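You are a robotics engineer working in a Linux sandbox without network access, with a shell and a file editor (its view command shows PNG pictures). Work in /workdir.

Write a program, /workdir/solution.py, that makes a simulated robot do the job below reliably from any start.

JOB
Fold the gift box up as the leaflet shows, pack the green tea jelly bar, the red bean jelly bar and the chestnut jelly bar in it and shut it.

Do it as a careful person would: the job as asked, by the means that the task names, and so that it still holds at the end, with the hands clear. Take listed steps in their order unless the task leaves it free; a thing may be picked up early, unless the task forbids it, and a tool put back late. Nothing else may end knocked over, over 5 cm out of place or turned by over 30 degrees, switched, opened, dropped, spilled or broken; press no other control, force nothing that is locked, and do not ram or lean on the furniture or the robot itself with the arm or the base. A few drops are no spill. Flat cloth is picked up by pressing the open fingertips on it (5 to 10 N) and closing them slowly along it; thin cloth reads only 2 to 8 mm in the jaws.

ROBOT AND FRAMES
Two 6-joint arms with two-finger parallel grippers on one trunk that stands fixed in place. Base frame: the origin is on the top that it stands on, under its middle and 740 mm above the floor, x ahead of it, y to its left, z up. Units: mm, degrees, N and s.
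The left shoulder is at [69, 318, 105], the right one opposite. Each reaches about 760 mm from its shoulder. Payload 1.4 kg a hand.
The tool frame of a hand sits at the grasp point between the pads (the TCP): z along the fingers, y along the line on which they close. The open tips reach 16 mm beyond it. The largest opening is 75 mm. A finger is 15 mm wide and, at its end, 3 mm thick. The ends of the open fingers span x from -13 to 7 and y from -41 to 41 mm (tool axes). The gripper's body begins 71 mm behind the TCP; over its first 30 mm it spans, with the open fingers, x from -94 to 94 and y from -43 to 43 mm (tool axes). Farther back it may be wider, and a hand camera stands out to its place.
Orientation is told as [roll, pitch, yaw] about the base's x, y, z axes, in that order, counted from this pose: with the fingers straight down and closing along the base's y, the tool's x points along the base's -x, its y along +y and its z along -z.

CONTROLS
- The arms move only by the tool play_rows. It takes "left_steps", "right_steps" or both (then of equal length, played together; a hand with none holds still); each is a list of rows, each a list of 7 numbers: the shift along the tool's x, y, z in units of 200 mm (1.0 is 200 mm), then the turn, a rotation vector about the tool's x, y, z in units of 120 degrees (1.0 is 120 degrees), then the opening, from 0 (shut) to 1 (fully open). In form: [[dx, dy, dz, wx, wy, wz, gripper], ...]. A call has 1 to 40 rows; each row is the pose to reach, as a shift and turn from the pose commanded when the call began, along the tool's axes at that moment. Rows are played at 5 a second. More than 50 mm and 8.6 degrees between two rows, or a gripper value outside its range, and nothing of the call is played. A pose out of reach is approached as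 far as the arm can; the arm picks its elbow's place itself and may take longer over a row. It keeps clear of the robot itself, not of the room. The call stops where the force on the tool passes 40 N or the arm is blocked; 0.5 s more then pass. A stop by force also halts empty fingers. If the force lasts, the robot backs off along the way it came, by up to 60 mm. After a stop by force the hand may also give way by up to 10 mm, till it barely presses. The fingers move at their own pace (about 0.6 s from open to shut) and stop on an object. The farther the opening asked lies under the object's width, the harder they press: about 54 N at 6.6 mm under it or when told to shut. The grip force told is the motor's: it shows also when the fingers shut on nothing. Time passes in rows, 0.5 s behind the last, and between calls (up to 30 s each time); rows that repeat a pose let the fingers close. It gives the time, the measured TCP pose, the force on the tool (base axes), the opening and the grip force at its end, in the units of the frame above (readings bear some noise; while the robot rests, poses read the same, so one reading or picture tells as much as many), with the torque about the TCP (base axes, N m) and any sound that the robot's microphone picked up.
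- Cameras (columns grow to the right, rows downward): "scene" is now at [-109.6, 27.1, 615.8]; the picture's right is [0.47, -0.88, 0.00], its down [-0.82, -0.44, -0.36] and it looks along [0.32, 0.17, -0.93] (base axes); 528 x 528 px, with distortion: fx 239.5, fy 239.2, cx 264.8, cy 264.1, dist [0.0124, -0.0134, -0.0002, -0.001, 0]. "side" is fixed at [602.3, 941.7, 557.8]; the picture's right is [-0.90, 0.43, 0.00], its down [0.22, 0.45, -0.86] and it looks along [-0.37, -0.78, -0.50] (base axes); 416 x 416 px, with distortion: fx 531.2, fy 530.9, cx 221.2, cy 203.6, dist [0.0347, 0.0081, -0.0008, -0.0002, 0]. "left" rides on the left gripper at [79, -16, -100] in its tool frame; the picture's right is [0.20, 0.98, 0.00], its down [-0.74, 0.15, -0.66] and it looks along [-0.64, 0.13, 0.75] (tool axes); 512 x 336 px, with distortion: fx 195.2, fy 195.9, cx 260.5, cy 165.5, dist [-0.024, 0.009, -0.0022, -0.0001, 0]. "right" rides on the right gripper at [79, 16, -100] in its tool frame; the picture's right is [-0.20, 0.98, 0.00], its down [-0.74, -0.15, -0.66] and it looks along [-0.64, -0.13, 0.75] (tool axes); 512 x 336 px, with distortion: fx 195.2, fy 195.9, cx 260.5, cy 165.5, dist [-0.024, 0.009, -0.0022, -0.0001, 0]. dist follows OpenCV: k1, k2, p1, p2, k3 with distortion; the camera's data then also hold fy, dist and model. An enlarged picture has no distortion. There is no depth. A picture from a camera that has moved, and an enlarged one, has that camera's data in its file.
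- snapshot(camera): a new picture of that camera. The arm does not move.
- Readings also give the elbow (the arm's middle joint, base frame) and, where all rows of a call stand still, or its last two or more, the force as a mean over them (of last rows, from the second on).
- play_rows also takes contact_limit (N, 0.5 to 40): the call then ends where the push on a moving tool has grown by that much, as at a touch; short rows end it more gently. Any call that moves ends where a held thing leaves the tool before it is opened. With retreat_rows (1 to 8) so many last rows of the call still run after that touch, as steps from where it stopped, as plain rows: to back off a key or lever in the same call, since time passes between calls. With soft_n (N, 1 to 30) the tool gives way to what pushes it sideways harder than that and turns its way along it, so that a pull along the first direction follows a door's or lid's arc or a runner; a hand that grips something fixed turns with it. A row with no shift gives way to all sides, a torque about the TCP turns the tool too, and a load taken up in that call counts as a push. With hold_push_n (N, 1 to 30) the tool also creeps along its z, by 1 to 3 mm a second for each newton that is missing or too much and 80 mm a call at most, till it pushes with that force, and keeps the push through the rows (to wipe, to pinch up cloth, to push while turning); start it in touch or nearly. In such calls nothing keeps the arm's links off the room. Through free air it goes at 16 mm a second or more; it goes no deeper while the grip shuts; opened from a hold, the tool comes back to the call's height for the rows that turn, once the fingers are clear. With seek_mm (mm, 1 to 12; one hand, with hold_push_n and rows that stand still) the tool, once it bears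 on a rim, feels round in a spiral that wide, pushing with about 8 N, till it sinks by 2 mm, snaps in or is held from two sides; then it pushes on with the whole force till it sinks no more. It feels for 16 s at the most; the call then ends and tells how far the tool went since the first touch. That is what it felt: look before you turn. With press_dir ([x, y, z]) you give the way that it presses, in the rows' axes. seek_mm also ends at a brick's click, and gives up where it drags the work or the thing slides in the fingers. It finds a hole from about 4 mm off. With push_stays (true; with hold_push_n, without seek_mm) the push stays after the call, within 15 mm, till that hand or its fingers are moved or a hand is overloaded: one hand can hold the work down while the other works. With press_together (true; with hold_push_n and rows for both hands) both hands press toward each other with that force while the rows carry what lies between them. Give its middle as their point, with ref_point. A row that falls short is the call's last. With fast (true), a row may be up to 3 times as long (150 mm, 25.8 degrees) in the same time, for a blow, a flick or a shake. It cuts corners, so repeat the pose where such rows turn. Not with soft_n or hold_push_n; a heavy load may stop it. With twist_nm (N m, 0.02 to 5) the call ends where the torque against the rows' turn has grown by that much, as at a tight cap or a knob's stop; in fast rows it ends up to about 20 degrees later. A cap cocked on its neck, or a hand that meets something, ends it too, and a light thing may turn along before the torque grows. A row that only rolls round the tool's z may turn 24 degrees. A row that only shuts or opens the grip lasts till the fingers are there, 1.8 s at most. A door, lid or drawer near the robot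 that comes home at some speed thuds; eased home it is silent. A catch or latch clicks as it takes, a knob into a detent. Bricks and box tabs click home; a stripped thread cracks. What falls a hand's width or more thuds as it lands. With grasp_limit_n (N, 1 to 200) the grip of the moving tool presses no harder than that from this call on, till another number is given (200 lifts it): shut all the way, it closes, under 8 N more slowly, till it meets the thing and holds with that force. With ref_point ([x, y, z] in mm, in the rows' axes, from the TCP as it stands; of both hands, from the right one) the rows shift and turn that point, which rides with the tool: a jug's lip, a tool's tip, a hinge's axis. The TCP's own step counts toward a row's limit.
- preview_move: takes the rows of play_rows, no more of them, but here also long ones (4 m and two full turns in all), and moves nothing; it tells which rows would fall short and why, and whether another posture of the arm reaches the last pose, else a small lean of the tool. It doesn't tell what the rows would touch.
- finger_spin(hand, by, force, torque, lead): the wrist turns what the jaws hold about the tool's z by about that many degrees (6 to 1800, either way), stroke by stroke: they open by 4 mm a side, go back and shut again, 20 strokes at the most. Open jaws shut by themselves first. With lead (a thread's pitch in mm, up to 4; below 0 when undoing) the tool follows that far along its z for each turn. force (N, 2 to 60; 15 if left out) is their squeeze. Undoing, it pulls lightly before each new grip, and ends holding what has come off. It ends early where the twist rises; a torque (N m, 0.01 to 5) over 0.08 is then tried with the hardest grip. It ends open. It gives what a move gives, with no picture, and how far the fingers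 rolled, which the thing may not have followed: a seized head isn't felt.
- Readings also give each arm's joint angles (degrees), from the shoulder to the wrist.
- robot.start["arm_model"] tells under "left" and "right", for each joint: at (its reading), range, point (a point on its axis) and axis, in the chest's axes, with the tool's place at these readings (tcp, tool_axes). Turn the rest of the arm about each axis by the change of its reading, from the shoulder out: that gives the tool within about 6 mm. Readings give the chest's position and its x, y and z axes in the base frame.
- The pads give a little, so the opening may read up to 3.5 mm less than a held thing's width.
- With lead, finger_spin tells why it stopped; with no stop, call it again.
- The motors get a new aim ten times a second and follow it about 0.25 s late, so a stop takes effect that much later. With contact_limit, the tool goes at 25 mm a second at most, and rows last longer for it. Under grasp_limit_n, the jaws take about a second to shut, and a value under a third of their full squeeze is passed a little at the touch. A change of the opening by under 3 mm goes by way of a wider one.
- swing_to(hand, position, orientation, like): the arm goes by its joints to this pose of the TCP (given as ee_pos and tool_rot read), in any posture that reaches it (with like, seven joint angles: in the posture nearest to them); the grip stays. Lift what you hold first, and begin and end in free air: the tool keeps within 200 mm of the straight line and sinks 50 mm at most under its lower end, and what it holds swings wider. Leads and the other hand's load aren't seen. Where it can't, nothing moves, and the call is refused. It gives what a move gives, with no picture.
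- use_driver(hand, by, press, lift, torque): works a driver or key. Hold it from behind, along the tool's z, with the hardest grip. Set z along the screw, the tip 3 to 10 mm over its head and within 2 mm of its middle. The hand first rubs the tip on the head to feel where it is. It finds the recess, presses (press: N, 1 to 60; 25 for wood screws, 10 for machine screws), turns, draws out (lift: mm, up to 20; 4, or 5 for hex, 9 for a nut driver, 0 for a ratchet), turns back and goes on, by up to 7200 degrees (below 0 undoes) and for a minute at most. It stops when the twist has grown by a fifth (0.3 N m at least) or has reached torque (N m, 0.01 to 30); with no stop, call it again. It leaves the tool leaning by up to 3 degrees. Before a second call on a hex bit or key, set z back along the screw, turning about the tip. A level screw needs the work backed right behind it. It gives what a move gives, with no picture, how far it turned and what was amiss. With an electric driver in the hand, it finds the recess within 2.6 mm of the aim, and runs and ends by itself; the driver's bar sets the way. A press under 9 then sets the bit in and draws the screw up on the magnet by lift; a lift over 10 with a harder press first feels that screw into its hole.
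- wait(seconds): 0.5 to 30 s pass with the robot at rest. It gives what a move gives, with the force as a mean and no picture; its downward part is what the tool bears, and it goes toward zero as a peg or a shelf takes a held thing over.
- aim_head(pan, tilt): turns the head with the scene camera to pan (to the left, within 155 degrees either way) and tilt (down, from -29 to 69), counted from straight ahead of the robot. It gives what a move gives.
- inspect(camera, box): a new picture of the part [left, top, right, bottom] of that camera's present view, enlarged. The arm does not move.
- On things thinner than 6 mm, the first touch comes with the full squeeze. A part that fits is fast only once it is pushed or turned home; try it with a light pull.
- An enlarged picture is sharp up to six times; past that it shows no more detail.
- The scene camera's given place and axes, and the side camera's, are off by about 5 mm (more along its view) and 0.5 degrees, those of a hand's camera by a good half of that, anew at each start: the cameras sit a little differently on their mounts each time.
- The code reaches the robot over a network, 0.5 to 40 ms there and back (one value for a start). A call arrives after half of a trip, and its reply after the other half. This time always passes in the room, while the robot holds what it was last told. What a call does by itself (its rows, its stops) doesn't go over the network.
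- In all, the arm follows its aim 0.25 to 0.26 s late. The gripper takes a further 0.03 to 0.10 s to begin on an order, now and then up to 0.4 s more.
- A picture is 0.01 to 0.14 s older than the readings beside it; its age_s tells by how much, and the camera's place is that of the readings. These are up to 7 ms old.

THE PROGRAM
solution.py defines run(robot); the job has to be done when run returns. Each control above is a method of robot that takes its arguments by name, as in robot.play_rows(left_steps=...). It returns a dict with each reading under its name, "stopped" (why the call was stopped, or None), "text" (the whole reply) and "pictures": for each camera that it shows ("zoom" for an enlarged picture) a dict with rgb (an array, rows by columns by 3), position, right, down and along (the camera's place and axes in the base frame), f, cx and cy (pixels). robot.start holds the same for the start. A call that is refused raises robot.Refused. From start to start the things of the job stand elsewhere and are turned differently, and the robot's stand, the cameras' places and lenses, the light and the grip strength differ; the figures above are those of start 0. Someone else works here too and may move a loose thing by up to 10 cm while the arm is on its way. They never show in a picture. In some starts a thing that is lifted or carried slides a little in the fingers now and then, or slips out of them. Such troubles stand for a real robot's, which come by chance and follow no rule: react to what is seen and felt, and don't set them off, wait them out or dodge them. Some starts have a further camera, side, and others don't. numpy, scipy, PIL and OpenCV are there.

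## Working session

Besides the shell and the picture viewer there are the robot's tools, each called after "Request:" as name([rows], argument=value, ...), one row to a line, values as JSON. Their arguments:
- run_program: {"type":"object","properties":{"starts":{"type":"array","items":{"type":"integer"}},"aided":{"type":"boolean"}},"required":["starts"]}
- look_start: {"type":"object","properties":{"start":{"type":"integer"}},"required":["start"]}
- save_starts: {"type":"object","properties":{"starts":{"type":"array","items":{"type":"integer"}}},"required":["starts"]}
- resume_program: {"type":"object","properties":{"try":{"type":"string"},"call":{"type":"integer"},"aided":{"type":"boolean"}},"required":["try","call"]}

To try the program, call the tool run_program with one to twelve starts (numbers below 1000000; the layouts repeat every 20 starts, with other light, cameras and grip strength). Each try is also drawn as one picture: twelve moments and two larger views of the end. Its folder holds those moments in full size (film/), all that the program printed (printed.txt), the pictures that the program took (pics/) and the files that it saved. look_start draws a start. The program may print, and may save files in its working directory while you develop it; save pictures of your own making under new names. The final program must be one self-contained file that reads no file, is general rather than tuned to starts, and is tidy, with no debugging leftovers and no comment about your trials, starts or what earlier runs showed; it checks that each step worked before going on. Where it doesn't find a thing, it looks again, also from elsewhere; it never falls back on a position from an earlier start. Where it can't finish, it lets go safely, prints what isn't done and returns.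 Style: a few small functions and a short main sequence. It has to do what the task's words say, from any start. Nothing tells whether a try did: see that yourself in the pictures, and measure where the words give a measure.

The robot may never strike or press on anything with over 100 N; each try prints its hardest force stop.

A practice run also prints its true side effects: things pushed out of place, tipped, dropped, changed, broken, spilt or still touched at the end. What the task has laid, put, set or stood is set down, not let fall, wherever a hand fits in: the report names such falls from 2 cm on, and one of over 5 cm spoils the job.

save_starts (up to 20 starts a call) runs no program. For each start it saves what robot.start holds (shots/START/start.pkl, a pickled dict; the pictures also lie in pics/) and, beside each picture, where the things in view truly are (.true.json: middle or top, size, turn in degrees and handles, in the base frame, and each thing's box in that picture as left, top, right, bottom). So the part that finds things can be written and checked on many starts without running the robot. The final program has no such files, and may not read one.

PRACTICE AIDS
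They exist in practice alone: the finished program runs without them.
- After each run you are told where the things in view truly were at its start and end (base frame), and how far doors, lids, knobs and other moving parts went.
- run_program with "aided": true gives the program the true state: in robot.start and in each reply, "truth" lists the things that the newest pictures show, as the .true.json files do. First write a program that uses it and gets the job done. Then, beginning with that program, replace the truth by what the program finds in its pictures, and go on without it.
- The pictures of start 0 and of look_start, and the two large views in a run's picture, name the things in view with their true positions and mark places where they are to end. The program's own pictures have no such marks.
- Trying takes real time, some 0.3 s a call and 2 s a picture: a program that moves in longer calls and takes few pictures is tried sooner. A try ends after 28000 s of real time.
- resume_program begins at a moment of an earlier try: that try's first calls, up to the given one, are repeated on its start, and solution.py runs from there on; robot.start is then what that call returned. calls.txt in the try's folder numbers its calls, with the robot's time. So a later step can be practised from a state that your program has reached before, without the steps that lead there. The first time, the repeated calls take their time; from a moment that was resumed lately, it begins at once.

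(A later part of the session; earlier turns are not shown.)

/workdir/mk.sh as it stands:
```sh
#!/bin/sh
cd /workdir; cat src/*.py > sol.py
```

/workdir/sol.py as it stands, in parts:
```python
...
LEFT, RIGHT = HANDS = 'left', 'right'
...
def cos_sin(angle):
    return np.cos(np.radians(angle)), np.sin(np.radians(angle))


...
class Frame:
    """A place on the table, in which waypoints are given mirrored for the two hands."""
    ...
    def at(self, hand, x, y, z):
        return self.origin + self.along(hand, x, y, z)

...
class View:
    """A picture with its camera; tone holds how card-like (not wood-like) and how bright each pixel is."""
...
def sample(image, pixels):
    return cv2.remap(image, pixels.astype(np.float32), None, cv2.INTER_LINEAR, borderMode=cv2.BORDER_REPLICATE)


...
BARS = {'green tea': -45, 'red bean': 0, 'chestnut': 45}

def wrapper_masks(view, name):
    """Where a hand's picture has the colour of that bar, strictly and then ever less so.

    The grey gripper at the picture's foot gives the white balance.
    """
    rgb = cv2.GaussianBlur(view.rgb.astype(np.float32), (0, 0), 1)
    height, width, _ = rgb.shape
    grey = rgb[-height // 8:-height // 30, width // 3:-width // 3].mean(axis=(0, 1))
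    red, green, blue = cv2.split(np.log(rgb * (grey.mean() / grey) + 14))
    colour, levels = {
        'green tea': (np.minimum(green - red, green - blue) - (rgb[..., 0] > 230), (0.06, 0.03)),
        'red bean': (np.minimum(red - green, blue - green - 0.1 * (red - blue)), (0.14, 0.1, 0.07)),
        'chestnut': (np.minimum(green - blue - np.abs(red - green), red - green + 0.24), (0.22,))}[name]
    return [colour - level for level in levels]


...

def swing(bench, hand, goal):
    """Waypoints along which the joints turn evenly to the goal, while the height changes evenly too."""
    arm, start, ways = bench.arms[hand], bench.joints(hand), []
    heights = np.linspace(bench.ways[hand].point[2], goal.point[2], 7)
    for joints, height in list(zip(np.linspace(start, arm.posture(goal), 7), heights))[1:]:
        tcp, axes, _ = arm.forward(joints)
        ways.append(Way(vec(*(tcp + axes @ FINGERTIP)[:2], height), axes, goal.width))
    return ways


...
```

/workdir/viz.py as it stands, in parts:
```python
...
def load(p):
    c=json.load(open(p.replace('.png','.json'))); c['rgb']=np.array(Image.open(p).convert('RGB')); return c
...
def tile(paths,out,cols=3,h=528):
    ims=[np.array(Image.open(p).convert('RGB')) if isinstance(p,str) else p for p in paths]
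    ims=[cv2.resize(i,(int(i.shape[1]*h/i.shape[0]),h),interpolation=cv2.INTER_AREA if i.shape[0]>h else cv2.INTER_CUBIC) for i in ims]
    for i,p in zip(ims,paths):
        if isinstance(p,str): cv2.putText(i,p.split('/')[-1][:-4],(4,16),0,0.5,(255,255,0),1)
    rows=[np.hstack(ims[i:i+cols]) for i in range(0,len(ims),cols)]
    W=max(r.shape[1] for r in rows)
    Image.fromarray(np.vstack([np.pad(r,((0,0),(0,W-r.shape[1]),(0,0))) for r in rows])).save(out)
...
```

View /workdir/tmp/a.png

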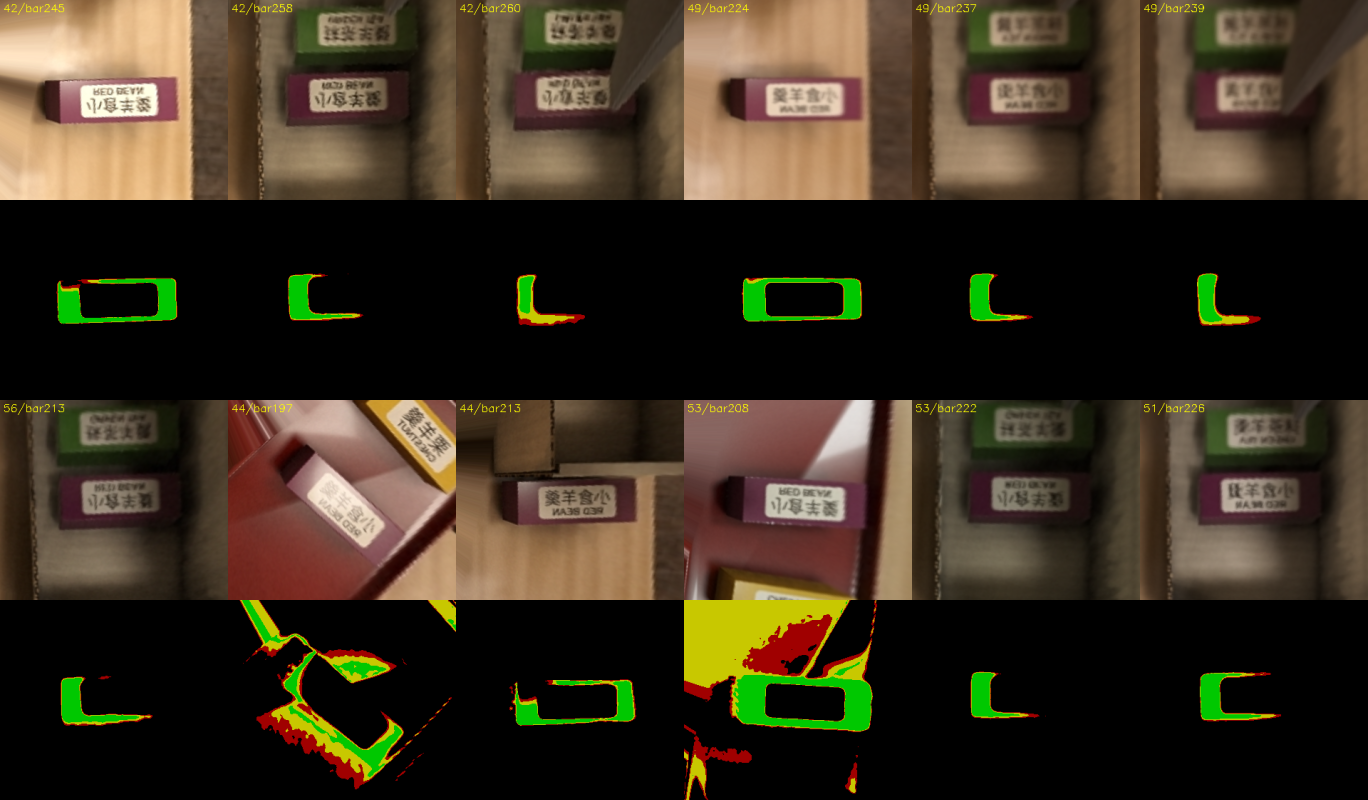

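```bash
cd /workdir; ls -l --time-style=full-iso runs/072_start*/sol_used.py runs/072_start*/film.png | awk '{print $7,$9}' | cut -c1-8,19-; python3 - <<'E'
p='src/e_bars.py'; s=open(p).read()
a=s.index("def wrapper_masks"); b=s.index("def swing")
s=s[:a]+'''def wrapper_tones(view, name):
    """How much each pixel of a hand's picture has that bar's colour (0 to 1), and how white it is.

    The grey gripper at the picture's foot gives the white balance.
    """
    rgb = cv2.GaussianBlur(view.rgb.astype(np.float32), (0, 0), 0.6)
    height, width, _ = rgb.shape
    grey = rgb[-height // 8:-height // 30, width // 3:-width // 3].mean(axis=(0, 1))
    red, green, blue = cv2.split(np.log(rgb * (grey.mean() / grey) + 10))
    colour = {'green tea': np.minimum(green - red, green - blue) - (rgb[..., 0] > 230),
              'red bean': np.minimum(red - 2 * green + blue - 0.08, red - green - 0.05),
              'chestnut': np.minimum(green - blue - np.abs(red - green) - 0.16, red - green + 0.08)}[name]
    return cv2.merge([np.clip(colour / 0.12, 0, 1), np.minimum(green, blue)])


def bar_zones(yaw):
    """Averaging kernels for a bar seen from above: its label, the wrapper round the label, and the ground round it."""
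    (c, s), (x, y) = cos_sin(yaw), np.meshgrid(np.arange(-56, 57), np.arange(-56, 57))
    along, across = np.abs(x * c + y * s), np.abs(y * c - x * s)
    label, top, near, far = (np.clip(np.minimum(a - along, b - across) + 0.5, 0, 1)
                             for a, b in ((26, 11), (41, 15), (43, 17), (50, 25)))
    return [zone / zone.sum() for zone in (label, top - label, far - near)]


def find_bar(view, name, near, reach):
    """The bar's place within reach of a point, or None where nothing matches its white label and coloured rim."""
    xs, ys = np.meshgrid(*[np.arange(-reach - 50, reach + 50) + middle for middle in near[:2]])
    pixels = view.pixels(np.dstack([xs, ys, 0 * xs + 21]))
    colour, white = cv2.split(sample(wrapper_tones(view, name), pixels))
    inside = np.float32(view.inside(pixels))

    def match(yaw):
        label, rim, ground = bar_zones(yaw)
        contrast = np.clip(cv2.filter2D(white, -1, label - rim), 0, 1.5)
        score = cv2.filter2D(colour * inside, -1, rim) * (1 + 1.5 * contrast) - cv2.filter2D(colour, -1, ground)
        _, best, _, spot = cv2.minMaxLoc(score[50:-50, 50:-50])
        return best, xs[0, spot[0] + 50], ys[spot[1] + 50, 0], yaw

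    rough = max(map(match, range(0, 180, 9)))
    score, *place = max(map(match, rough[3] + np.arange(-6, 7, 1.5)))
    find_bar.last = score, place
    return Frame(*place) if score > 0.8 else None


'''+s[b:]
open(p,'w').write(s)
E
./mk.sh; cat > t33.py <<'E'
import pickle,glob,sys,time,numpy as np
from sol import *
R={n:[] for n in BARS}; t0=time.time(); k=0
for f in sorted(f for g in sys.argv[1:] for f in glob.glob(f'runs/{g}/bar*.pkl')):
    d=pickle.load(open(f,'rb')); v=View(d['picture']); v.eye,v.axes=d['eye'],d['axes']
    for name in BARS:
        find_bar(v,name,d['near'],d['reach']); sc,(x,y,yaw)=find_bar.last; t=d['bars'].get(name); k+=1
        e=(x-t.x,y-t.y,(yaw-t.yaw+90)%180-90) if t else (999,999,0)
        R[name].append((f[5:8]+f[14:-4].replace('bar',''),sc,np.round(e),name==d['name']))
print('time each',(time.time()-t0)/k)
for n,r in R.items():
    good=[x for x in r if np.hypot(*x[2][:2])<16]; bad=[x for x in r if np.hypot(*x[2][:2])>=16]
    print(n,len(good),len(bad)); print(' good scores',np.round(np.percentile([x[1] for x in good],[0,10,25,50,90]),2))
    print(' low good',[(x[0],round(x[1],2),x[2].astype(int).tolist()) for x in sorted(good,key=lambda x:x[1])[:7]])
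    print(' high bad',[(x[0],round(x[1],2),x[2].astype(int).tolist()) for x in sorted(bad,key=lambda x:-x[1])[:6]])
pickle.dump(R,open('tmp/R.pkl','wb'))
E
python3 t33.py '072*' '067*' | sed 's/np.float64//g'
```

```text
00:00:00 runs/072_start42/film.png
22:14:31 runs/072_start42/sol_used.py
00:00:00 runs/072_start44/film.png
22:14:32 runs/072_start44/sol_used.py
00:00:00 runs/072_start49/film.png
22:14:31 runs/072_start49/sol_used.py
00:00:00 runs/072_start51/film.png
22:14:32 runs/072_start51/sol_used.py
00:00:00 runs/072_start53/film.png
22:15:19 runs/072_start53/sol_used.py
00:00:00 runs/072_start56/film.png
22:15:23 runs/072_start56/sol_used.py
time each 0.7901352220545701
green tea 72 50
 good scores [0.3  0.71 1.04 1.57 1.96]
 low good [('07244/171', 0.3, [-3, 6, -14]), ('06720/213', 0.46, [-1, 1, 3]), ('07244/207', 0.57, [0, 0, 0]), ('07249/235', 0.64, [-2, 2, 0]), ('07253/220', 0.66, [2, 1, 2]), ('07256/175', 0.68, [-4, 10, 2]), ('07242/256', 0.7, [1, 0, 0])]
 high bad [('07256/177', 1.33, [-12, 11, 0]), ('07244/253', 0.47, [-18, 56, 88]), ('07244/223', 0.46, [-19, 57, 84]), ('07244/233', 0.46, [-18, 57, 88]), ('07244/243', 0.45, [-18, 57, 86]), ('07244/213', 0.43, [-19, 56, 89])]
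red bean 49 73
 good scores [0.45 1.04 1.25 1.47 2.26]
 low good [('07244/207', 0.45, [-13, -3, 5]), ('06720/231', 0.6, [-2, 0, 4]), ('07244/219', 1.02, [-9, -1, 0]), ('07244/239', 1.03, [-8, -1, 0]), ('07244/229', 1.03, [-9, 0, 0]), ('07244/249', 1.05, [-9, -1, 0]), ('07251/228', 1.06, [1, 1, 2])]
 high bad [('07242/235', 1.84, [89, -23, 6]), ('07242/226', 1.77, [88, -22, 7]), ('07242/233', 1.66, [75, 12, -88]), ('07242/224', 1.65, [74, 14, -89]), ('07242/193', 1.61, [74, 14, -88]), ('06720/197', 1.52, [9, -85, 8])]
chestnut 60 62
 good scores [0.73 0.86 0.99 1.31 2.02]
 low good [('07253/173', 0.73, [-3, 1, -6]), ('07244/177', 0.77, [0, 14, -18]), ('07256/175', 0.79, [-3, 8, -10]), ('07249/255', 0.82, [-1, 0, 0]), ('07251/203', 0.83, [-8, 3, 4]), ('07249/251', 0.86, [-8, -2, 3]), ('07256/225', 0.86, [-4, 8, -10])]
 high bad [('07253/175', 0.8, [-15, -6, 2]), ('07244/173', 0.62, [22, 10, -76]), ('07249/185', 0.59, [-53, 3, 88]), ('07253/179', 0.54, [-20, -55, -88]), ('07249/239', 0.31, [68, -495, 62]), ('07244/219', 0.3, [80, -494, -56])]
```

```bash
cd /workdir; for d in runs/072_start*; do ls -l --time-style=full-iso $d/st_*.pkl | awk '{print $7,$9}' | sort | tail -1 | cut -c1-8,19-; done; cat > t36.py <<'E'
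import pickle,sys,glob,numpy as np,viz,cv2
from sol import *
ims=[]
fs=[glob.glob('runs/'+f)[0] for f in sys.argv[2:]]; name=[n for n in BARS if n.startswith(sys.argv[1])][0]
for f in fs:
    d=pickle.load(open(f,'rb')); v=View(d['picture']); v.eye,v.axes=d['eye'],d['axes']; t=d['bars'][name]
    find_bar(v,name,d['near'],d['reach']); sc,pl=find_bar.last; g=Frame(*pl)
    xs,ys=np.meshgrid(np.arange(-110,110,.7),np.arange(-100,100,.7)); px=v.pixels(np.dstack([xs+g.x,ys+g.y,0*xs+21]))
    c=sample(wrapper_tones(v,name),px); m=np.uint8(np.dstack([c[...,0]*255,0*xs,np.clip((c[...,1]-2.5)*80,0,255)]))
    im=sample(v.rgb,px); cv2.putText(im,f[14:-4]+f' {sc:.2f}',(4,16),0,0.5,(255,255,0),1)
    cv2.polylines(im,[np.int32([((g.at(LEFT,x,y,0)-g.origin)[:2]+(110,100))/.7 for x,y in((41,15),(41,-15),(-41,-15),(-41,15))])],True,(0,255,255),1)
    ims.append(np.vstack([im,m]))
viz.tile(ims,'tmp/a.png',5,480)
E
python3 t36.py red '072*42/bar235*' '072*42/bar233*' '067*/bar197*' '072*44/bar219*' '072*44/bar197*'
```

```text
22:40:17 runs/072_start42/st_515.2.pkl
22:36:21 runs/072_start44/st_438.3.pkl
22:37:19 runs/072_start49/st_464.1.pkl
22:36:39 runs/072_start51/st_448.2.pkl
22:36:10 runs/072_start53/st_457.7.pkl
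22:36:22 runs/072_start56/st_445.4.pkl
```

View /workdir/tmp/a.png

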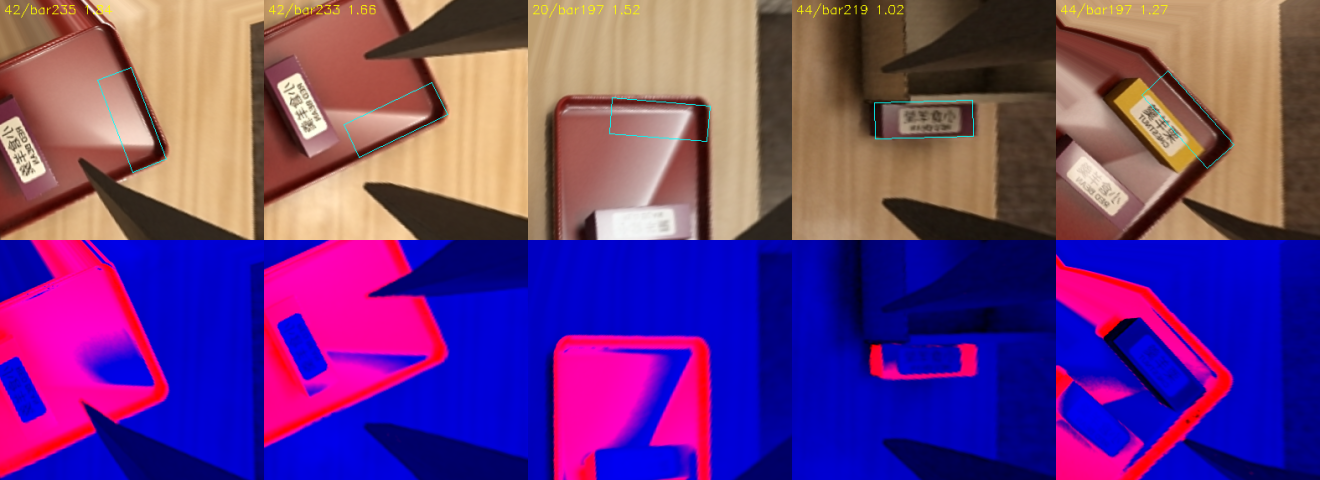

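```bash
cd /workdir; python3 - <<'E'
p='src/e_bars.py'; s=open(p).read()
a=s.index("def bar_zones"); b=s.index("def swing")
s=s[:a]+'''def zone(yaw, x, y, length, width):
    """A kernel that averages over a rectangle, given in the axes of a bar turned by yaw."""
    (c, s), (xs, ys) = cos_sin(yaw), np.meshgrid(np.arange(-56, 57), np.arange(-56, 57))
    depth = np.minimum(length / 2 - np.abs(xs * c + ys * s - x), width / 2 - np.abs(ys * c - xs * s - y))
    inside = np.clip(depth + 0.5, 0, 1)
    return inside / inside.sum()


def find_bar(view, name, near, reach):
    """The bar's place within reach of a point, or None.

    A bar is a white label with a coloured end on each side or, if it has tumbled, a plain block of the colour.
    """
    xs, ys = np.meshgrid(*[np.arange(-reach - 50, reach + 50) + middle for middle in near[:2]])
    pixels = view.pixels(np.dstack([xs, ys, 0 * xs + 21]))
    colour, white = cv2.split(sample(wrapper_tones(view, name), pixels))
    seen = colour * view.inside(pixels)

    def match(yaw):
        edges = [cv2.filter2D(white, -1, zone(yaw, 24.3 * x, 9.5 * y, *size) - zone(yaw, 28.3 * x, 13 * y, *size))
                 for x, y, size in ((1, 0, (3, 18)), (-1, 0, (3, 18)), (0, 1, (44, 2.5)), (0, -1, (44, 2.5)))]
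        ends = np.minimum(*[cv2.filter2D(seen, -1, zone(yaw, x, 0, 10, 26)) for x in (-33, 33)])
        labelled = np.minimum(2 * ends, 1) * np.sqrt(np.maximum(np.min(edges, axis=0) * np.mean(edges, axis=0), 0) * (np.min(edges, axis=0) > 0))
        plain = cv2.filter2D(seen, -1, zone(yaw, 0, 0, 80, 22)) - 4 * cv2.filter2D(colour, -1, 2 * zone(yaw, 0, 0, 110, 64) - zone(yaw, 0, 0, 94, 38))
        _, best, _, spot = cv2.minMaxLoc(labelled[50:-50, 50:-50])
        return best, xs[0, spot[0] + 50], ys[spot[1] + 50, 0], yaw

    rough = max(map(match, range(0, 180, 9)))
    score, *place = max(map(match, rough[3] + np.arange(-6, 7, 1.5)))
    find_bar.last = score, place
    return Frame(*place) if score > 0.8 else None


'''+s[b:]
s=s.replace("""        plain = cv2.filter2D(seen, -1, zone(yaw, 0, 0, 80, 22)) - 4 * cv2.filter2D(colour, -1, 2 * zone(yaw, 0, 0, 110, 64) - zone(yaw, 0, 0, 94, 38))
""","")
open(p,'w').write(s)
E
./mk.sh; python3 t33.py '072*' '067*' | sed 's/np.float64//g'
```

```text
Still running in the background as job /tmp/bash_jobs.1000/a56536112379 (pid 9951).
```

```bash
cat /tmp/bash_jobs.1000/a56536112379/stdout /tmp/bash_jobs.1000/a56536112379/stderr; cat /tmp/bash_jobs.1000/a56536112379/rc; cd /workdir; cp sol.py tmp/sol_keep.py
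```

```text
time each 1.883757055131464
green tea 67 55
 good scores [0.01 0.07 0.24 0.66 0.83]
 low good [('07253/224', 0.01, [-6, 6, 30]), ('07242/260', 0.01, [-12, 6, 12]), ('06720/213', 0.02, [7, 2, 33]), ('07253/171', 0.04, [-8, 3, 12]), ('07251/228', 0.04, [-11, 2, 8]), ('07253/175', 0.05, [1, 3, -12]), ('06720/187', 0.06, [10, -2, -2])]
 high bad [('07244/211', 0.03, [-17, 2, -34]), ('07244/253', 0.03, [-17, 73, 89]), ('07244/195', 0.02, [-82, 488, 32]), ('07256/199', 0.02, [-60, 607, 4]), ('07244/213', 0.02, [-17, 59, 86]), ('07244/233', 0.02, [-13, 57, 74])]
red bean 74 48
 good scores [0.03 0.3  0.56 0.76 0.97]
 low good [('06720/231', 0.03, [11, -2, 26]), ('06720/213', 0.06, [11, -2, 16]), ('07251/228', 0.15, [12, 0, 20]), ('07253/179', 0.27, [11, 2, 28]), ('07242/260', 0.28, [-1, 3, 16]), ('07253/224', 0.29, [3, 3, 17]), ('07244/171', 0.29, [4, -1, 24])]
 high bad [('07256/175', 0.32, [39, 83, 66]), ('07256/236', 0.32, [-39, 564, -42]), ('07256/225', 0.31, [-23, 566, 56]), ('06720/197', 0.31, [-50, 48, -36]), ('07256/238', 0.3, [-40, 561, -38]), ('07249/247', 0.3, [-79, 431, 44])]
chestnut 52 70
 good scores [0.02 0.11 0.18 0.44 0.83]
 low good [('07253/173', 0.02, [11, 5, -30]), ('06720/195', 0.02, [13, 3, -22]), ('06720/177', 0.06, [-1, -13, 13]), ('07256/179', 0.08, [-11, -4, 2]), ('06720/197', 0.09, [-4, 6, 19]), ('07256/223', 0.11, [-12, 9, -14]), ('07244/169', 0.12, [-2, 1, -18])]
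 high bad [('07256/177', 0.19, [-22, 4, -16]), ('07256/227', 0.17, [-22, 6, -10]), ('07253/175', 0.13, [-19, -9, -27]), ('07256/240', 0.11, [-24, 5, -28]), ('07256/191', 0.11, [49, -601, 18]), ('07256/173', 0.09, [-16, 10, -16])]
0
```

```bash
cd /workdir; python3 - <<'E'
p='src/e_bars.py'; s=open(p).read()
a=s.index("def zone("); b=s.index("def swing")
s=s[:a]+'''def bar_scores(colour, white):
    """For each point of a view from above, how well a bar along the rows fits there.

    A bar is a white label between two coloured ends or, if it has tumbled, a plain block of the colour.
    """
    def mean(image, x, y, *size):
        return np.roll(cv2.blur(image, size), (-y, -x), (0, 1))

    edges = [mean(white, 24 * x, 9 * y, *size) - mean(white, 28 * x, 13 * y, *size)
             for x, y, size in ((1, 0, (3, 17)), (-1, 0, (3, 17)), (0, 1, (43, 3)), (0, -1, (43, 3)))]
    label = np.sqrt(np.maximum(np.min(edges, axis=0), 0) * np.abs(np.mean(edges, axis=0)))
    ends = np.minimum(mean(colour, 33, 0, 9, 25), mean(colour, -33, 0, 9, 25))
    ground = np.max([mean(colour, x, y, 9, 9) for x, y in ((58, 0), (-58, 0), (0, 34), (0, -34))], axis=0)
    return np.maximum(label * np.minimum(2 * ends, 1), (mean(colour, 0, 0, 79, 21) - ground) / 2)


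def find_bar(view, name, near, reach):
    """The bar's place within reach of a point, or None."""
    half = reach + 65
    xs, ys = np.meshgrid(*[np.arange(-half, half + 1.0)] * 2)
    pixels = view.pixels(np.dstack([near[0] + xs, near[1] + ys, 0 * xs + 21]))
    tones = sample(wrapper_tones(view, name), pixels)
    tones[~view.inside(pixels), 0] = 0.3
    matches = []
    for yaw in range(0, 180, 3):
        turned = cv2.warpAffine(tones, cv2.getRotationMatrix2D((half, half), yaw, 1), xs.shape, borderMode=cv2.BORDER_REPLICATE)
        _, score, _, spot = cv2.minMaxLoc(bar_scores(*cv2.split(turned))[65:-65, 65:-65])
        matches.append((score, *Frame(*near[:2], yaw).at(LEFT, *np.subtract(spot, reach), 0)[:2], yaw))
    score, *place = max(matches)
    find_bar.last = score, place
    return Frame(*place) if score > 0.42 else None


'''+s[b:]
open(p,'w').write(s)
E
./mk.sh; cat > t33.py <<'E'
import pickle,glob,sys,time,numpy as np,cv2
from multiprocessing import Pool
from sol import *
cv2.setNumThreads(1)
def one(f):
    d=pickle.load(open(f,'rb')); v=View(d['picture']); v.eye,v.axes=d['eye'],d['axes']; out=[]
    for name in (BARS if '-a' in sys.argv else [d['name']]):
        find_bar(v,name,d['near'],d['reach']); sc,(x,y,yaw)=find_bar.last; t=d['bars'].get(name)
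        e=(x-t.x,y-t.y,(yaw-t.yaw+90)%180-90) if t else (999,999,0)
        out.append((f[5:8]+f[14:-4].replace('bar',''),name[:3],round(sc,2),np.round(e).astype(int).tolist(),d['reach']))
    return out
fs=sorted(f for g in sys.argv[1:] for f in glob.glob(f'runs/{g}/bar*.pkl')); t0=time.time()
R=sum(Pool(2).map(one,fs),[]); print('each',(time.time()-t0)*2/len(R)); pickle.dump(R,open('tmp/R.pkl','wb'))
good=[r for r in R if np.hypot(*r[3][:2])<18 and abs(r[3][2])<6]; bad=[r for r in R if r not in good]
print('good',len(good),np.percentile([r[2] for r in good],[0,10,25,50,90]),'low:',*sorted(good,key=lambda r:r[2])[:10])
print('bad',len(bad),*sorted(bad,key=lambda r:-r[2])[:10])
print('hover bad',*[r for r in bad if r[4]<150])
E
timeout 400 python3 t33.py '072*' '067*' | sed "s/'//g"
```

```text
each 1.0487280048307825
good 79 [0.31  0.384 0.655 0.75  0.944] low: (07251/228, red, 0.31, [0, 14, 1], 200) (07249/239, red, 0.32, [-3, 14, 0], 200) (07242/260, red, 0.33, [0, 15, 2], 200) (07244/219, red, 0.34, [-4, 0, 2], 200) (07253/202, gre, 0.34, [-1, 13, 0], 200) (07253/224, red, 0.34, [-1, 13, -1], 200) (07244/229, red, 0.35, [-4, 1, 1], 200) (07244/249, red, 0.36, [-4, 0, -1], 200) (07244/239, red, 0.39, [-3, 1, -1], 200) (07256/177, gre, 0.39, [-9, 9, -2], 200)
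bad 43 (07251/201, red, 0.54, [-4, 5, -7], 200) (06720/195, red, 0.49, [40, 13, -56], 200) (06720/193, red, 0.48, [15, 35, -23], 200) (07249/212, red, 0.47, [1, -49, -60], 200) (07249/261, red, 0.46, [-41, 471, -78], 200) (07251/168, gre, 0.46, [-3, 5, 7], 200) (07256/236, red, 0.46, [-109, 564, 80], 200) (06720/199, red, 0.45, [-29, 101, 25], 200) (07249/253, red, 0.45, [-49, 466, -78], 200) (07256/238, red, 0.45, [-4, 555, -76], 200)
hover bad (07244/197, red, 0.37, [82, -55, 21], 130)
```

```bash
cd /workdir; python3 - <<'E'
p='src/e_bars.py'; s=open(p).read()
s=s.replace("""    ground = np.max([mean(colour, x, y, 9, 9) for x, y in ((58, 0), (-58, 0), (0, 34), (0, -34))], axis=0)
    return np.maximum(label * np.minimum(2 * ends, 1), (mean(colour, 0, 0, 79, 21) - ground) / 2)""","""    ground = np.max([mean(colour, *band) for band in ((60, 0, 9, 61), (-60, 0, 9, 61), (0, 38, 121, 9), (0, -38, 121, 9))], axis=0)
    return np.maximum(label * np.minimum(2 * ends, 1), mean(colour, 0, 0, 79, 21) - 2 * ground - 0.45)""")
open(p,'w').write(s)
E
./mk.sh; timeout 400 python3 t33.py '072*' '067*' | sed "s/'//g"
```

```text
each 1.0133480087655489
good 76 [0.06 0.42 0.67 0.76 0.95] low: (06720/187, gre, 0.06, [10, -2, 0], 200) (07251/228, red, 0.18, [-1, 15, 4], 200) (07244/219, red, 0.34, [-4, 0, 2], 200) (07244/229, red, 0.35, [-4, 1, 1], 200) (07244/249, red, 0.36, [-4, 0, -1], 200) (07244/239, red, 0.39, [-3, 1, -1], 200) (07256/177, gre, 0.39, [-9, 9, -2], 200) (07249/179, gre, 0.41, [-1, 1, -1], 200) (07244/177, gre, 0.43, [-2, 2, -1], 130) (06720/219, che, 0.53, [-2, 0, 1], 200)
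bad 46 (07251/201, red, 0.54, [-4, 5, -7], 200) (07251/168, gre, 0.46, [-3, 5, 7], 200) (07249/212, red, 0.42, [1, -1, -12], 200) (07256/236, red, 0.36, [-39, 563, -40], 200) (07249/208, gre, 0.35, [1, 2, 9], 200) (06720/197, red, 0.34, [-55, 51, -47], 200) (07244/191, gre, 0.34, [-2, 4, 23], 200) (07256/225, red, 0.34, [-23, 566, 59], 200) (07256/238, red, 0.33, [-40, 560, -40], 200) (06720/193, red, 0.32, [13, 3, -26], 200)
hover bad (07244/197, red, 0.22, [-14, -8, 24], 130)
```

```bash
cd /workdir; cat > t36.py <<'E'
import pickle,sys,glob,numpy as np,viz,cv2
from sol import *
ims=[]
for f in [glob.glob('runs/'+f)[0] for f in sys.argv[1:]]:
    d=pickle.load(open(f,'rb')); v=View(d['picture']); v.eye,v.axes=d['eye'],d['axes']; name=d['name']; t=d['bars'][name]
    find_bar(v,name,d['near'],d['reach']); sc,pl=find_bar.last; g=Frame(*pl)
    xs,ys=np.meshgrid(np.arange(-80,80,.7),np.arange(-70,70,.7)); px=v.pixels(np.dstack([xs+t.x,ys+t.y,0*xs+21]))
    im=sample(v.rgb,px); cv2.putText(im,f[14:-4]+f' {sc:.2f}',(4,16),0,0.5,(255,255,0),1)
    cv2.polylines(im,[np.int32([((g.at(LEFT,x,y,0)-t.origin)[:2]+(80,70))/.7 for x,y in((26,11),(26,-11),(-26,-11),(-26,11))])],True,(0,255,255),1)
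    ims.append(im)
viz.tile(ims,'tmp/a.png',5,230)
E
python3 t36.py '072*51/bar201*' '072*49/bar212*' '072*49/bar208*' '072*44/bar191*' '072*53/bar202*' '067*/bar193*' '072*51/bar228*' '072*44/bar177*' '072*44/bar219*' '072*51/bar168*'
```

```text
(no output)
```

View /workdir/tmp/a.png

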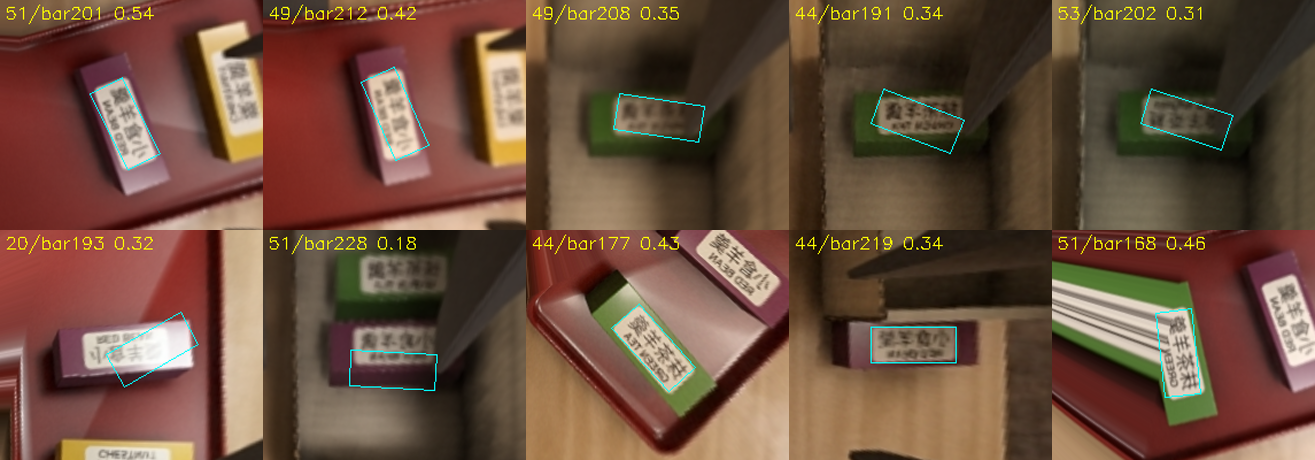

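```bash
cd /workdir; python3 - <<'E'
p='src/e_bars.py'; s=open(p).read()
s=s.replace("label = np.sqrt(np.maximum(np.min(edges, axis=0), 0) * np.abs(np.mean(edges, axis=0)))","label = (sum(edges) - np.max(edges, axis=0)) / 3")
open(p,'w').write(s)
E
./mk.sh; timeout 400 python3 t33.py '072*' '067*' | sed "s/'//g"; python3 - <<'E'
import pickle,glob,numpy as np,sol
R=pickle.load(open('tmp/R.pkl','rb'))
for r in R:
    f=glob.glob(f'runs/{r[0][:3]}_start{r[0][3:5]}/bar{r[0][6:]}.pkl')[0]; d=pickle.load(open(f,'rb')); t=d['bars'].get(d['name'])
    if t and abs(t.y-d['box'].y)<70 and abs(d['eye'][1])<250: print(r[0][3:],r[2],np.int32(d['eye']-t.origin)[:2].tolist(),end=' | ')
E
```

```text
each 0.8601647244125116
good 81 [0.06 0.4  0.68 0.77 0.95] low: (06720/213, red, 0.06, [11, -2, -4], 200) (06720/187, gre, 0.08, [10, -2, 0], 200) (07253/173, gre, 0.31, [-4, 1, -4], 200) (07244/219, red, 0.37, [-4, -1, -1], 200) (07249/208, gre, 0.38, [1, 1, 3], 200) (07253/202, gre, 0.38, [3, 0, 3], 200) (07244/229, red, 0.4, [-3, 0, -2], 200) (07244/239, red, 0.4, [-3, 1, -1], 200) (07256/177, gre, 0.4, [-9, 10, 1], 200) (07244/249, red, 0.42, [-3, 0, -1], 200)
bad 41 (07249/253, red, 0.58, [-74, 420, 0], 200) (07249/255, red, 0.58, [-68, 479, -9], 200) (07256/223, red, 0.57, [-78, 574, 62], 200) (07256/227, red, 0.54, [-81, 573, 59], 200) (07256/225, red, 0.52, [-13, 564, 56], 200) (07251/168, gre, 0.51, [-3, 4, 7], 200) (06720/199, red, 0.46, [28, 82, -86], 200) (07249/212, red, 0.46, [-3, 0, 12], 200) (06720/193, red, 0.41, [-40, 102, 4], 200) (07249/249, red, 0.39, [-68, 481, 9], 200)
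hover bad (07244/197, red, 0.37, [42, -11, -6], 130)
20/187 0.08 [-161, -16] | 20/189 0.73 [-30, 146] | 20/213 0.06 [-160, -15] | 20/215 1.08 [-31, 90] | 20/231 0.72 [-163, -17] | 20/233 0.96 [-31, 81] | 42/218 0.81 [-191, -13] | 42/220 0.81 [-68, 91] | 42/256 0.89 [-186, -15] | 42/258 0.93 [-57, 86] | 42/260 0.32 [-56, 146] | 44/189 0.85 [-186, -16] | 44/191 0.34 [-58, 142] | 49/206 0.58 [-193, -15] | 49/208 0.38 [-66, 147] | 49/235 0.65 [-193, -16] | 49/237 0.77 [-67, 85] | 49/239 0.35 [-64, 145] | 51/195 0.68 [-192, -16] | 51/197 0.76 [-67, 88] | 51/224 0.78 [-186, -16] | 51/226 0.87 [-59, 82] | 51/228 0.19 [-58, 145] | 53/200 0.7 [-189, -15] | 53/202 0.38 [-60, 145] | 53/220 0.79 [-187, -16] | 53/222 0.85 [-60, 81] | 53/224 0.43 [-58, 142] | 56/191 0.79 [-195, -1] | 56/193 0.81 [-64, 101] | 56/211 0.88 [-189, -4] | 56/213 0.95 [-61, 97] | 56/215 0.77 [-60, 158] | 
```

```bash
cd /workdir; sed -i 's/t=d\[.bars.\]\[name\]$/t=None/; s/g=Frame(\*pl)$/g=t=Frame(*pl)/' t36.py; python3 t36.py '072*49/bar253*' '072*49/bar255*' '072*56/bar223*' '072*56/bar225*' '067*/bar199*'
```

```text
(no output)
```

View /workdir/tmp/a.png

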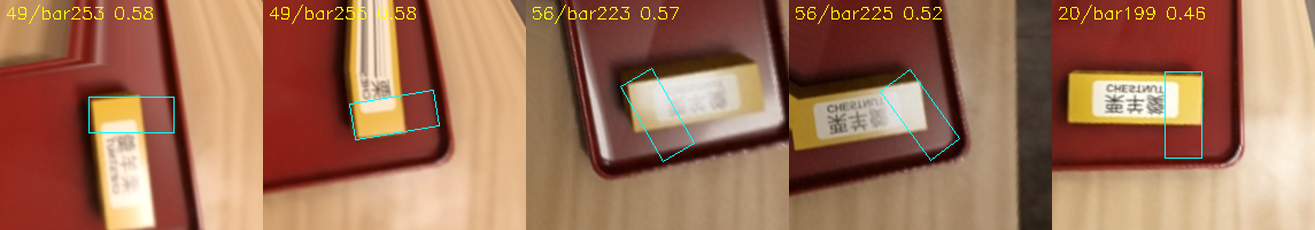

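```bash
cd /workdir; python3 - <<'E'
p='src/e_bars.py'; s=open(p).read()
s=s.replace("""    label = (sum(edges) - np.max(edges, axis=0)) / 3
""","""    label = (sum(edges) - np.max(edges, axis=0)) / 3 * np.maximum(1 - 2 * mean(colour, 0, 0, 49, 17), 0)
""").replace("score > 0.42","score > 0.37")
open(p,'w').write(s)
E
./mk.sh; timeout 400 python3 t33.py '072*' '067*' | sed "s/'//g"
```

```text
each 1.0619837807827308
good 85 [0.03  0.374 0.62  0.74  0.95 ] low: (06720/213, red, 0.03, [11, -2, -4], 200) (06720/187, gre, 0.04, [10, -2, 0], 200) (07256/173, gre, 0.17, [-7, 12, 4], 200) (07251/228, red, 0.18, [-1, 15, 4], 200) (07253/173, gre, 0.21, [-4, 1, -4], 200) (07242/260, red, 0.27, [2, 1, 5], 200) (07244/191, gre, 0.27, [1, 0, 5], 200) (07244/219, red, 0.37, [-4, -1, -1], 200) (07249/208, gre, 0.37, [1, 1, 3], 200) (07253/202, gre, 0.38, [3, 0, 3], 200)
bad 37 (07256/227, red, 0.5, [-81, 573, 59], 200) (07251/168, gre, 0.43, [-3, 4, 7], 200) (07249/212, red, 0.42, [0, -1, -6], 200) (07256/223, red, 0.42, [-76, 574, 59], 200) (07256/236, red, 0.38, [-71, 569, 26], 200) (06720/197, red, 0.35, [-49, 48, -32], 200) (07249/239, red, 0.35, [0, 2, 6], 200) (07256/240, red, 0.34, [-76, 563, 23], 200) (07256/238, red, 0.33, [-41, 560, -37], 200) (07249/261, red, 0.32, [-80, 432, -63], 200)
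hover bad (07244/197, red, 0.31, [42, -11, -6], 130)
```

```bash
cd /workdir; python3 - <<'E'
p='src/e_bars.py'; s=open(p).read()
a=s.index("def wrapper_tones"); b=s.index("def find_bar")
s=s[:a]+'''def wrapper_tones(view, name):
    """For each pixel of a hand's picture: how much it has that bar's colour, any bar's (0 to 1), and how white it is.

    The grey gripper at the picture's foot gives the white balance.
    """
    rgb = cv2.GaussianBlur(view.rgb.astype(np.float32), (0, 0), 0.6)
    height, width, _ = rgb.shape
    grey = rgb[-height // 8:-height // 30, width // 3:-width // 3].mean(axis=(0, 1))
    red, green, blue = cv2.split(np.log(rgb * (grey.mean() / grey) + 10))
    colours = np.clip(np.array([np.minimum(green - red, green - blue) - (rgb[..., 0] > 230),
                                np.minimum(red - 2 * green + blue - 0.08, red - green - 0.05),
                                np.minimum(green - blue - np.abs(red - green) - 0.16, red - green + 0.08)]) / 0.12, 0, 1)
    return cv2.merge([colours[list(BARS).index(name)], colours.max(axis=0), np.minimum(green, blue)])


def bar_scores(colour, any_colour, white):
    """For each point of a view from above, how well a bar along the rows fits there.

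    A bar is a white label between two coloured ends or, if it has tumbled, a plain block of the colour.
    """
    def mean(image, x, y, *size):
        return np.roll(cv2.blur(image, size), (-y, -x), (0, 1))

    edges = [mean(white, 24 * x, 9 * y, *size) - mean(white, 28 * x, 13 * y, *size)
             for x, y, size in ((1, 0, (3, 17)), (-1, 0, (3, 17)), (0, 1, (43, 3)), (0, -1, (43, 3)))]
    label = (sum(edges) - np.max(edges, axis=0)) / 3 * np.maximum(1 - 2 * mean(any_colour, 0, 0, 49, 17), 0)
    ends = np.minimum(mean(colour, 33, 0, 9, 25), mean(colour, -33, 0, 9, 25))
    ground = np.max([mean(colour, side * x, side * y, *size) for side in (1, -1)
                     for x, y, size in ((60, 0, (9, 61)), (0, 38, (121, 9)))], axis=0)
    return np.maximum(label * np.minimum(2 * ends, 1), mean(colour, 0, 0, 79, 21) - 2 * ground - 0.45)


'''+s[b:]
open(p,'w').write(s)
E
./mk.sh; timeout 400 python3 t33.py '072*' '067*' | sed "s/'//g"
```

```text
each 0.9418404024155413
good 86 [0.03   0.365  0.6025 0.725  0.86  ] low: (06720/213, red, 0.03, [11, -2, -4], 200) (06720/187, gre, 0.04, [10, -2, 0], 200) (07256/173, gre, 0.17, [-7, 12, 4], 200) (07251/228, red, 0.18, [-1, 15, 4], 200) (07242/260, red, 0.27, [2, 1, 5], 200) (07244/191, gre, 0.27, [1, 0, 5], 200) (07253/173, gre, 0.28, [-4, 1, -4], 200) (06720/195, red, 0.32, [-1, 2, -5], 200) (07244/219, red, 0.36, [-4, -1, -1], 200) (07249/208, gre, 0.37, [1, 1, 3], 200)
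bad 36 (07251/168, gre, 0.48, [-3, 4, 7], 200) (07249/212, red, 0.42, [0, -1, -6], 200) (07256/223, red, 0.37, [-66, 572, 59], 200) (06720/197, red, 0.35, [-49, 48, -32], 200) (07256/227, red, 0.35, [-79, 572, 53], 200) (07249/239, red, 0.34, [0, 2, 6], 200) (07256/175, gre, 0.34, [-3, 9, 7], 200) (07244/197, red, 0.31, [42, -11, -6], 130) (06720/193, red, 0.29, [11, 2, -20], 200) (07256/225, red, 0.25, [-34, 562, -34], 200)
hover bad (07244/197, red, 0.31, [42, -11, -6], 130)
```

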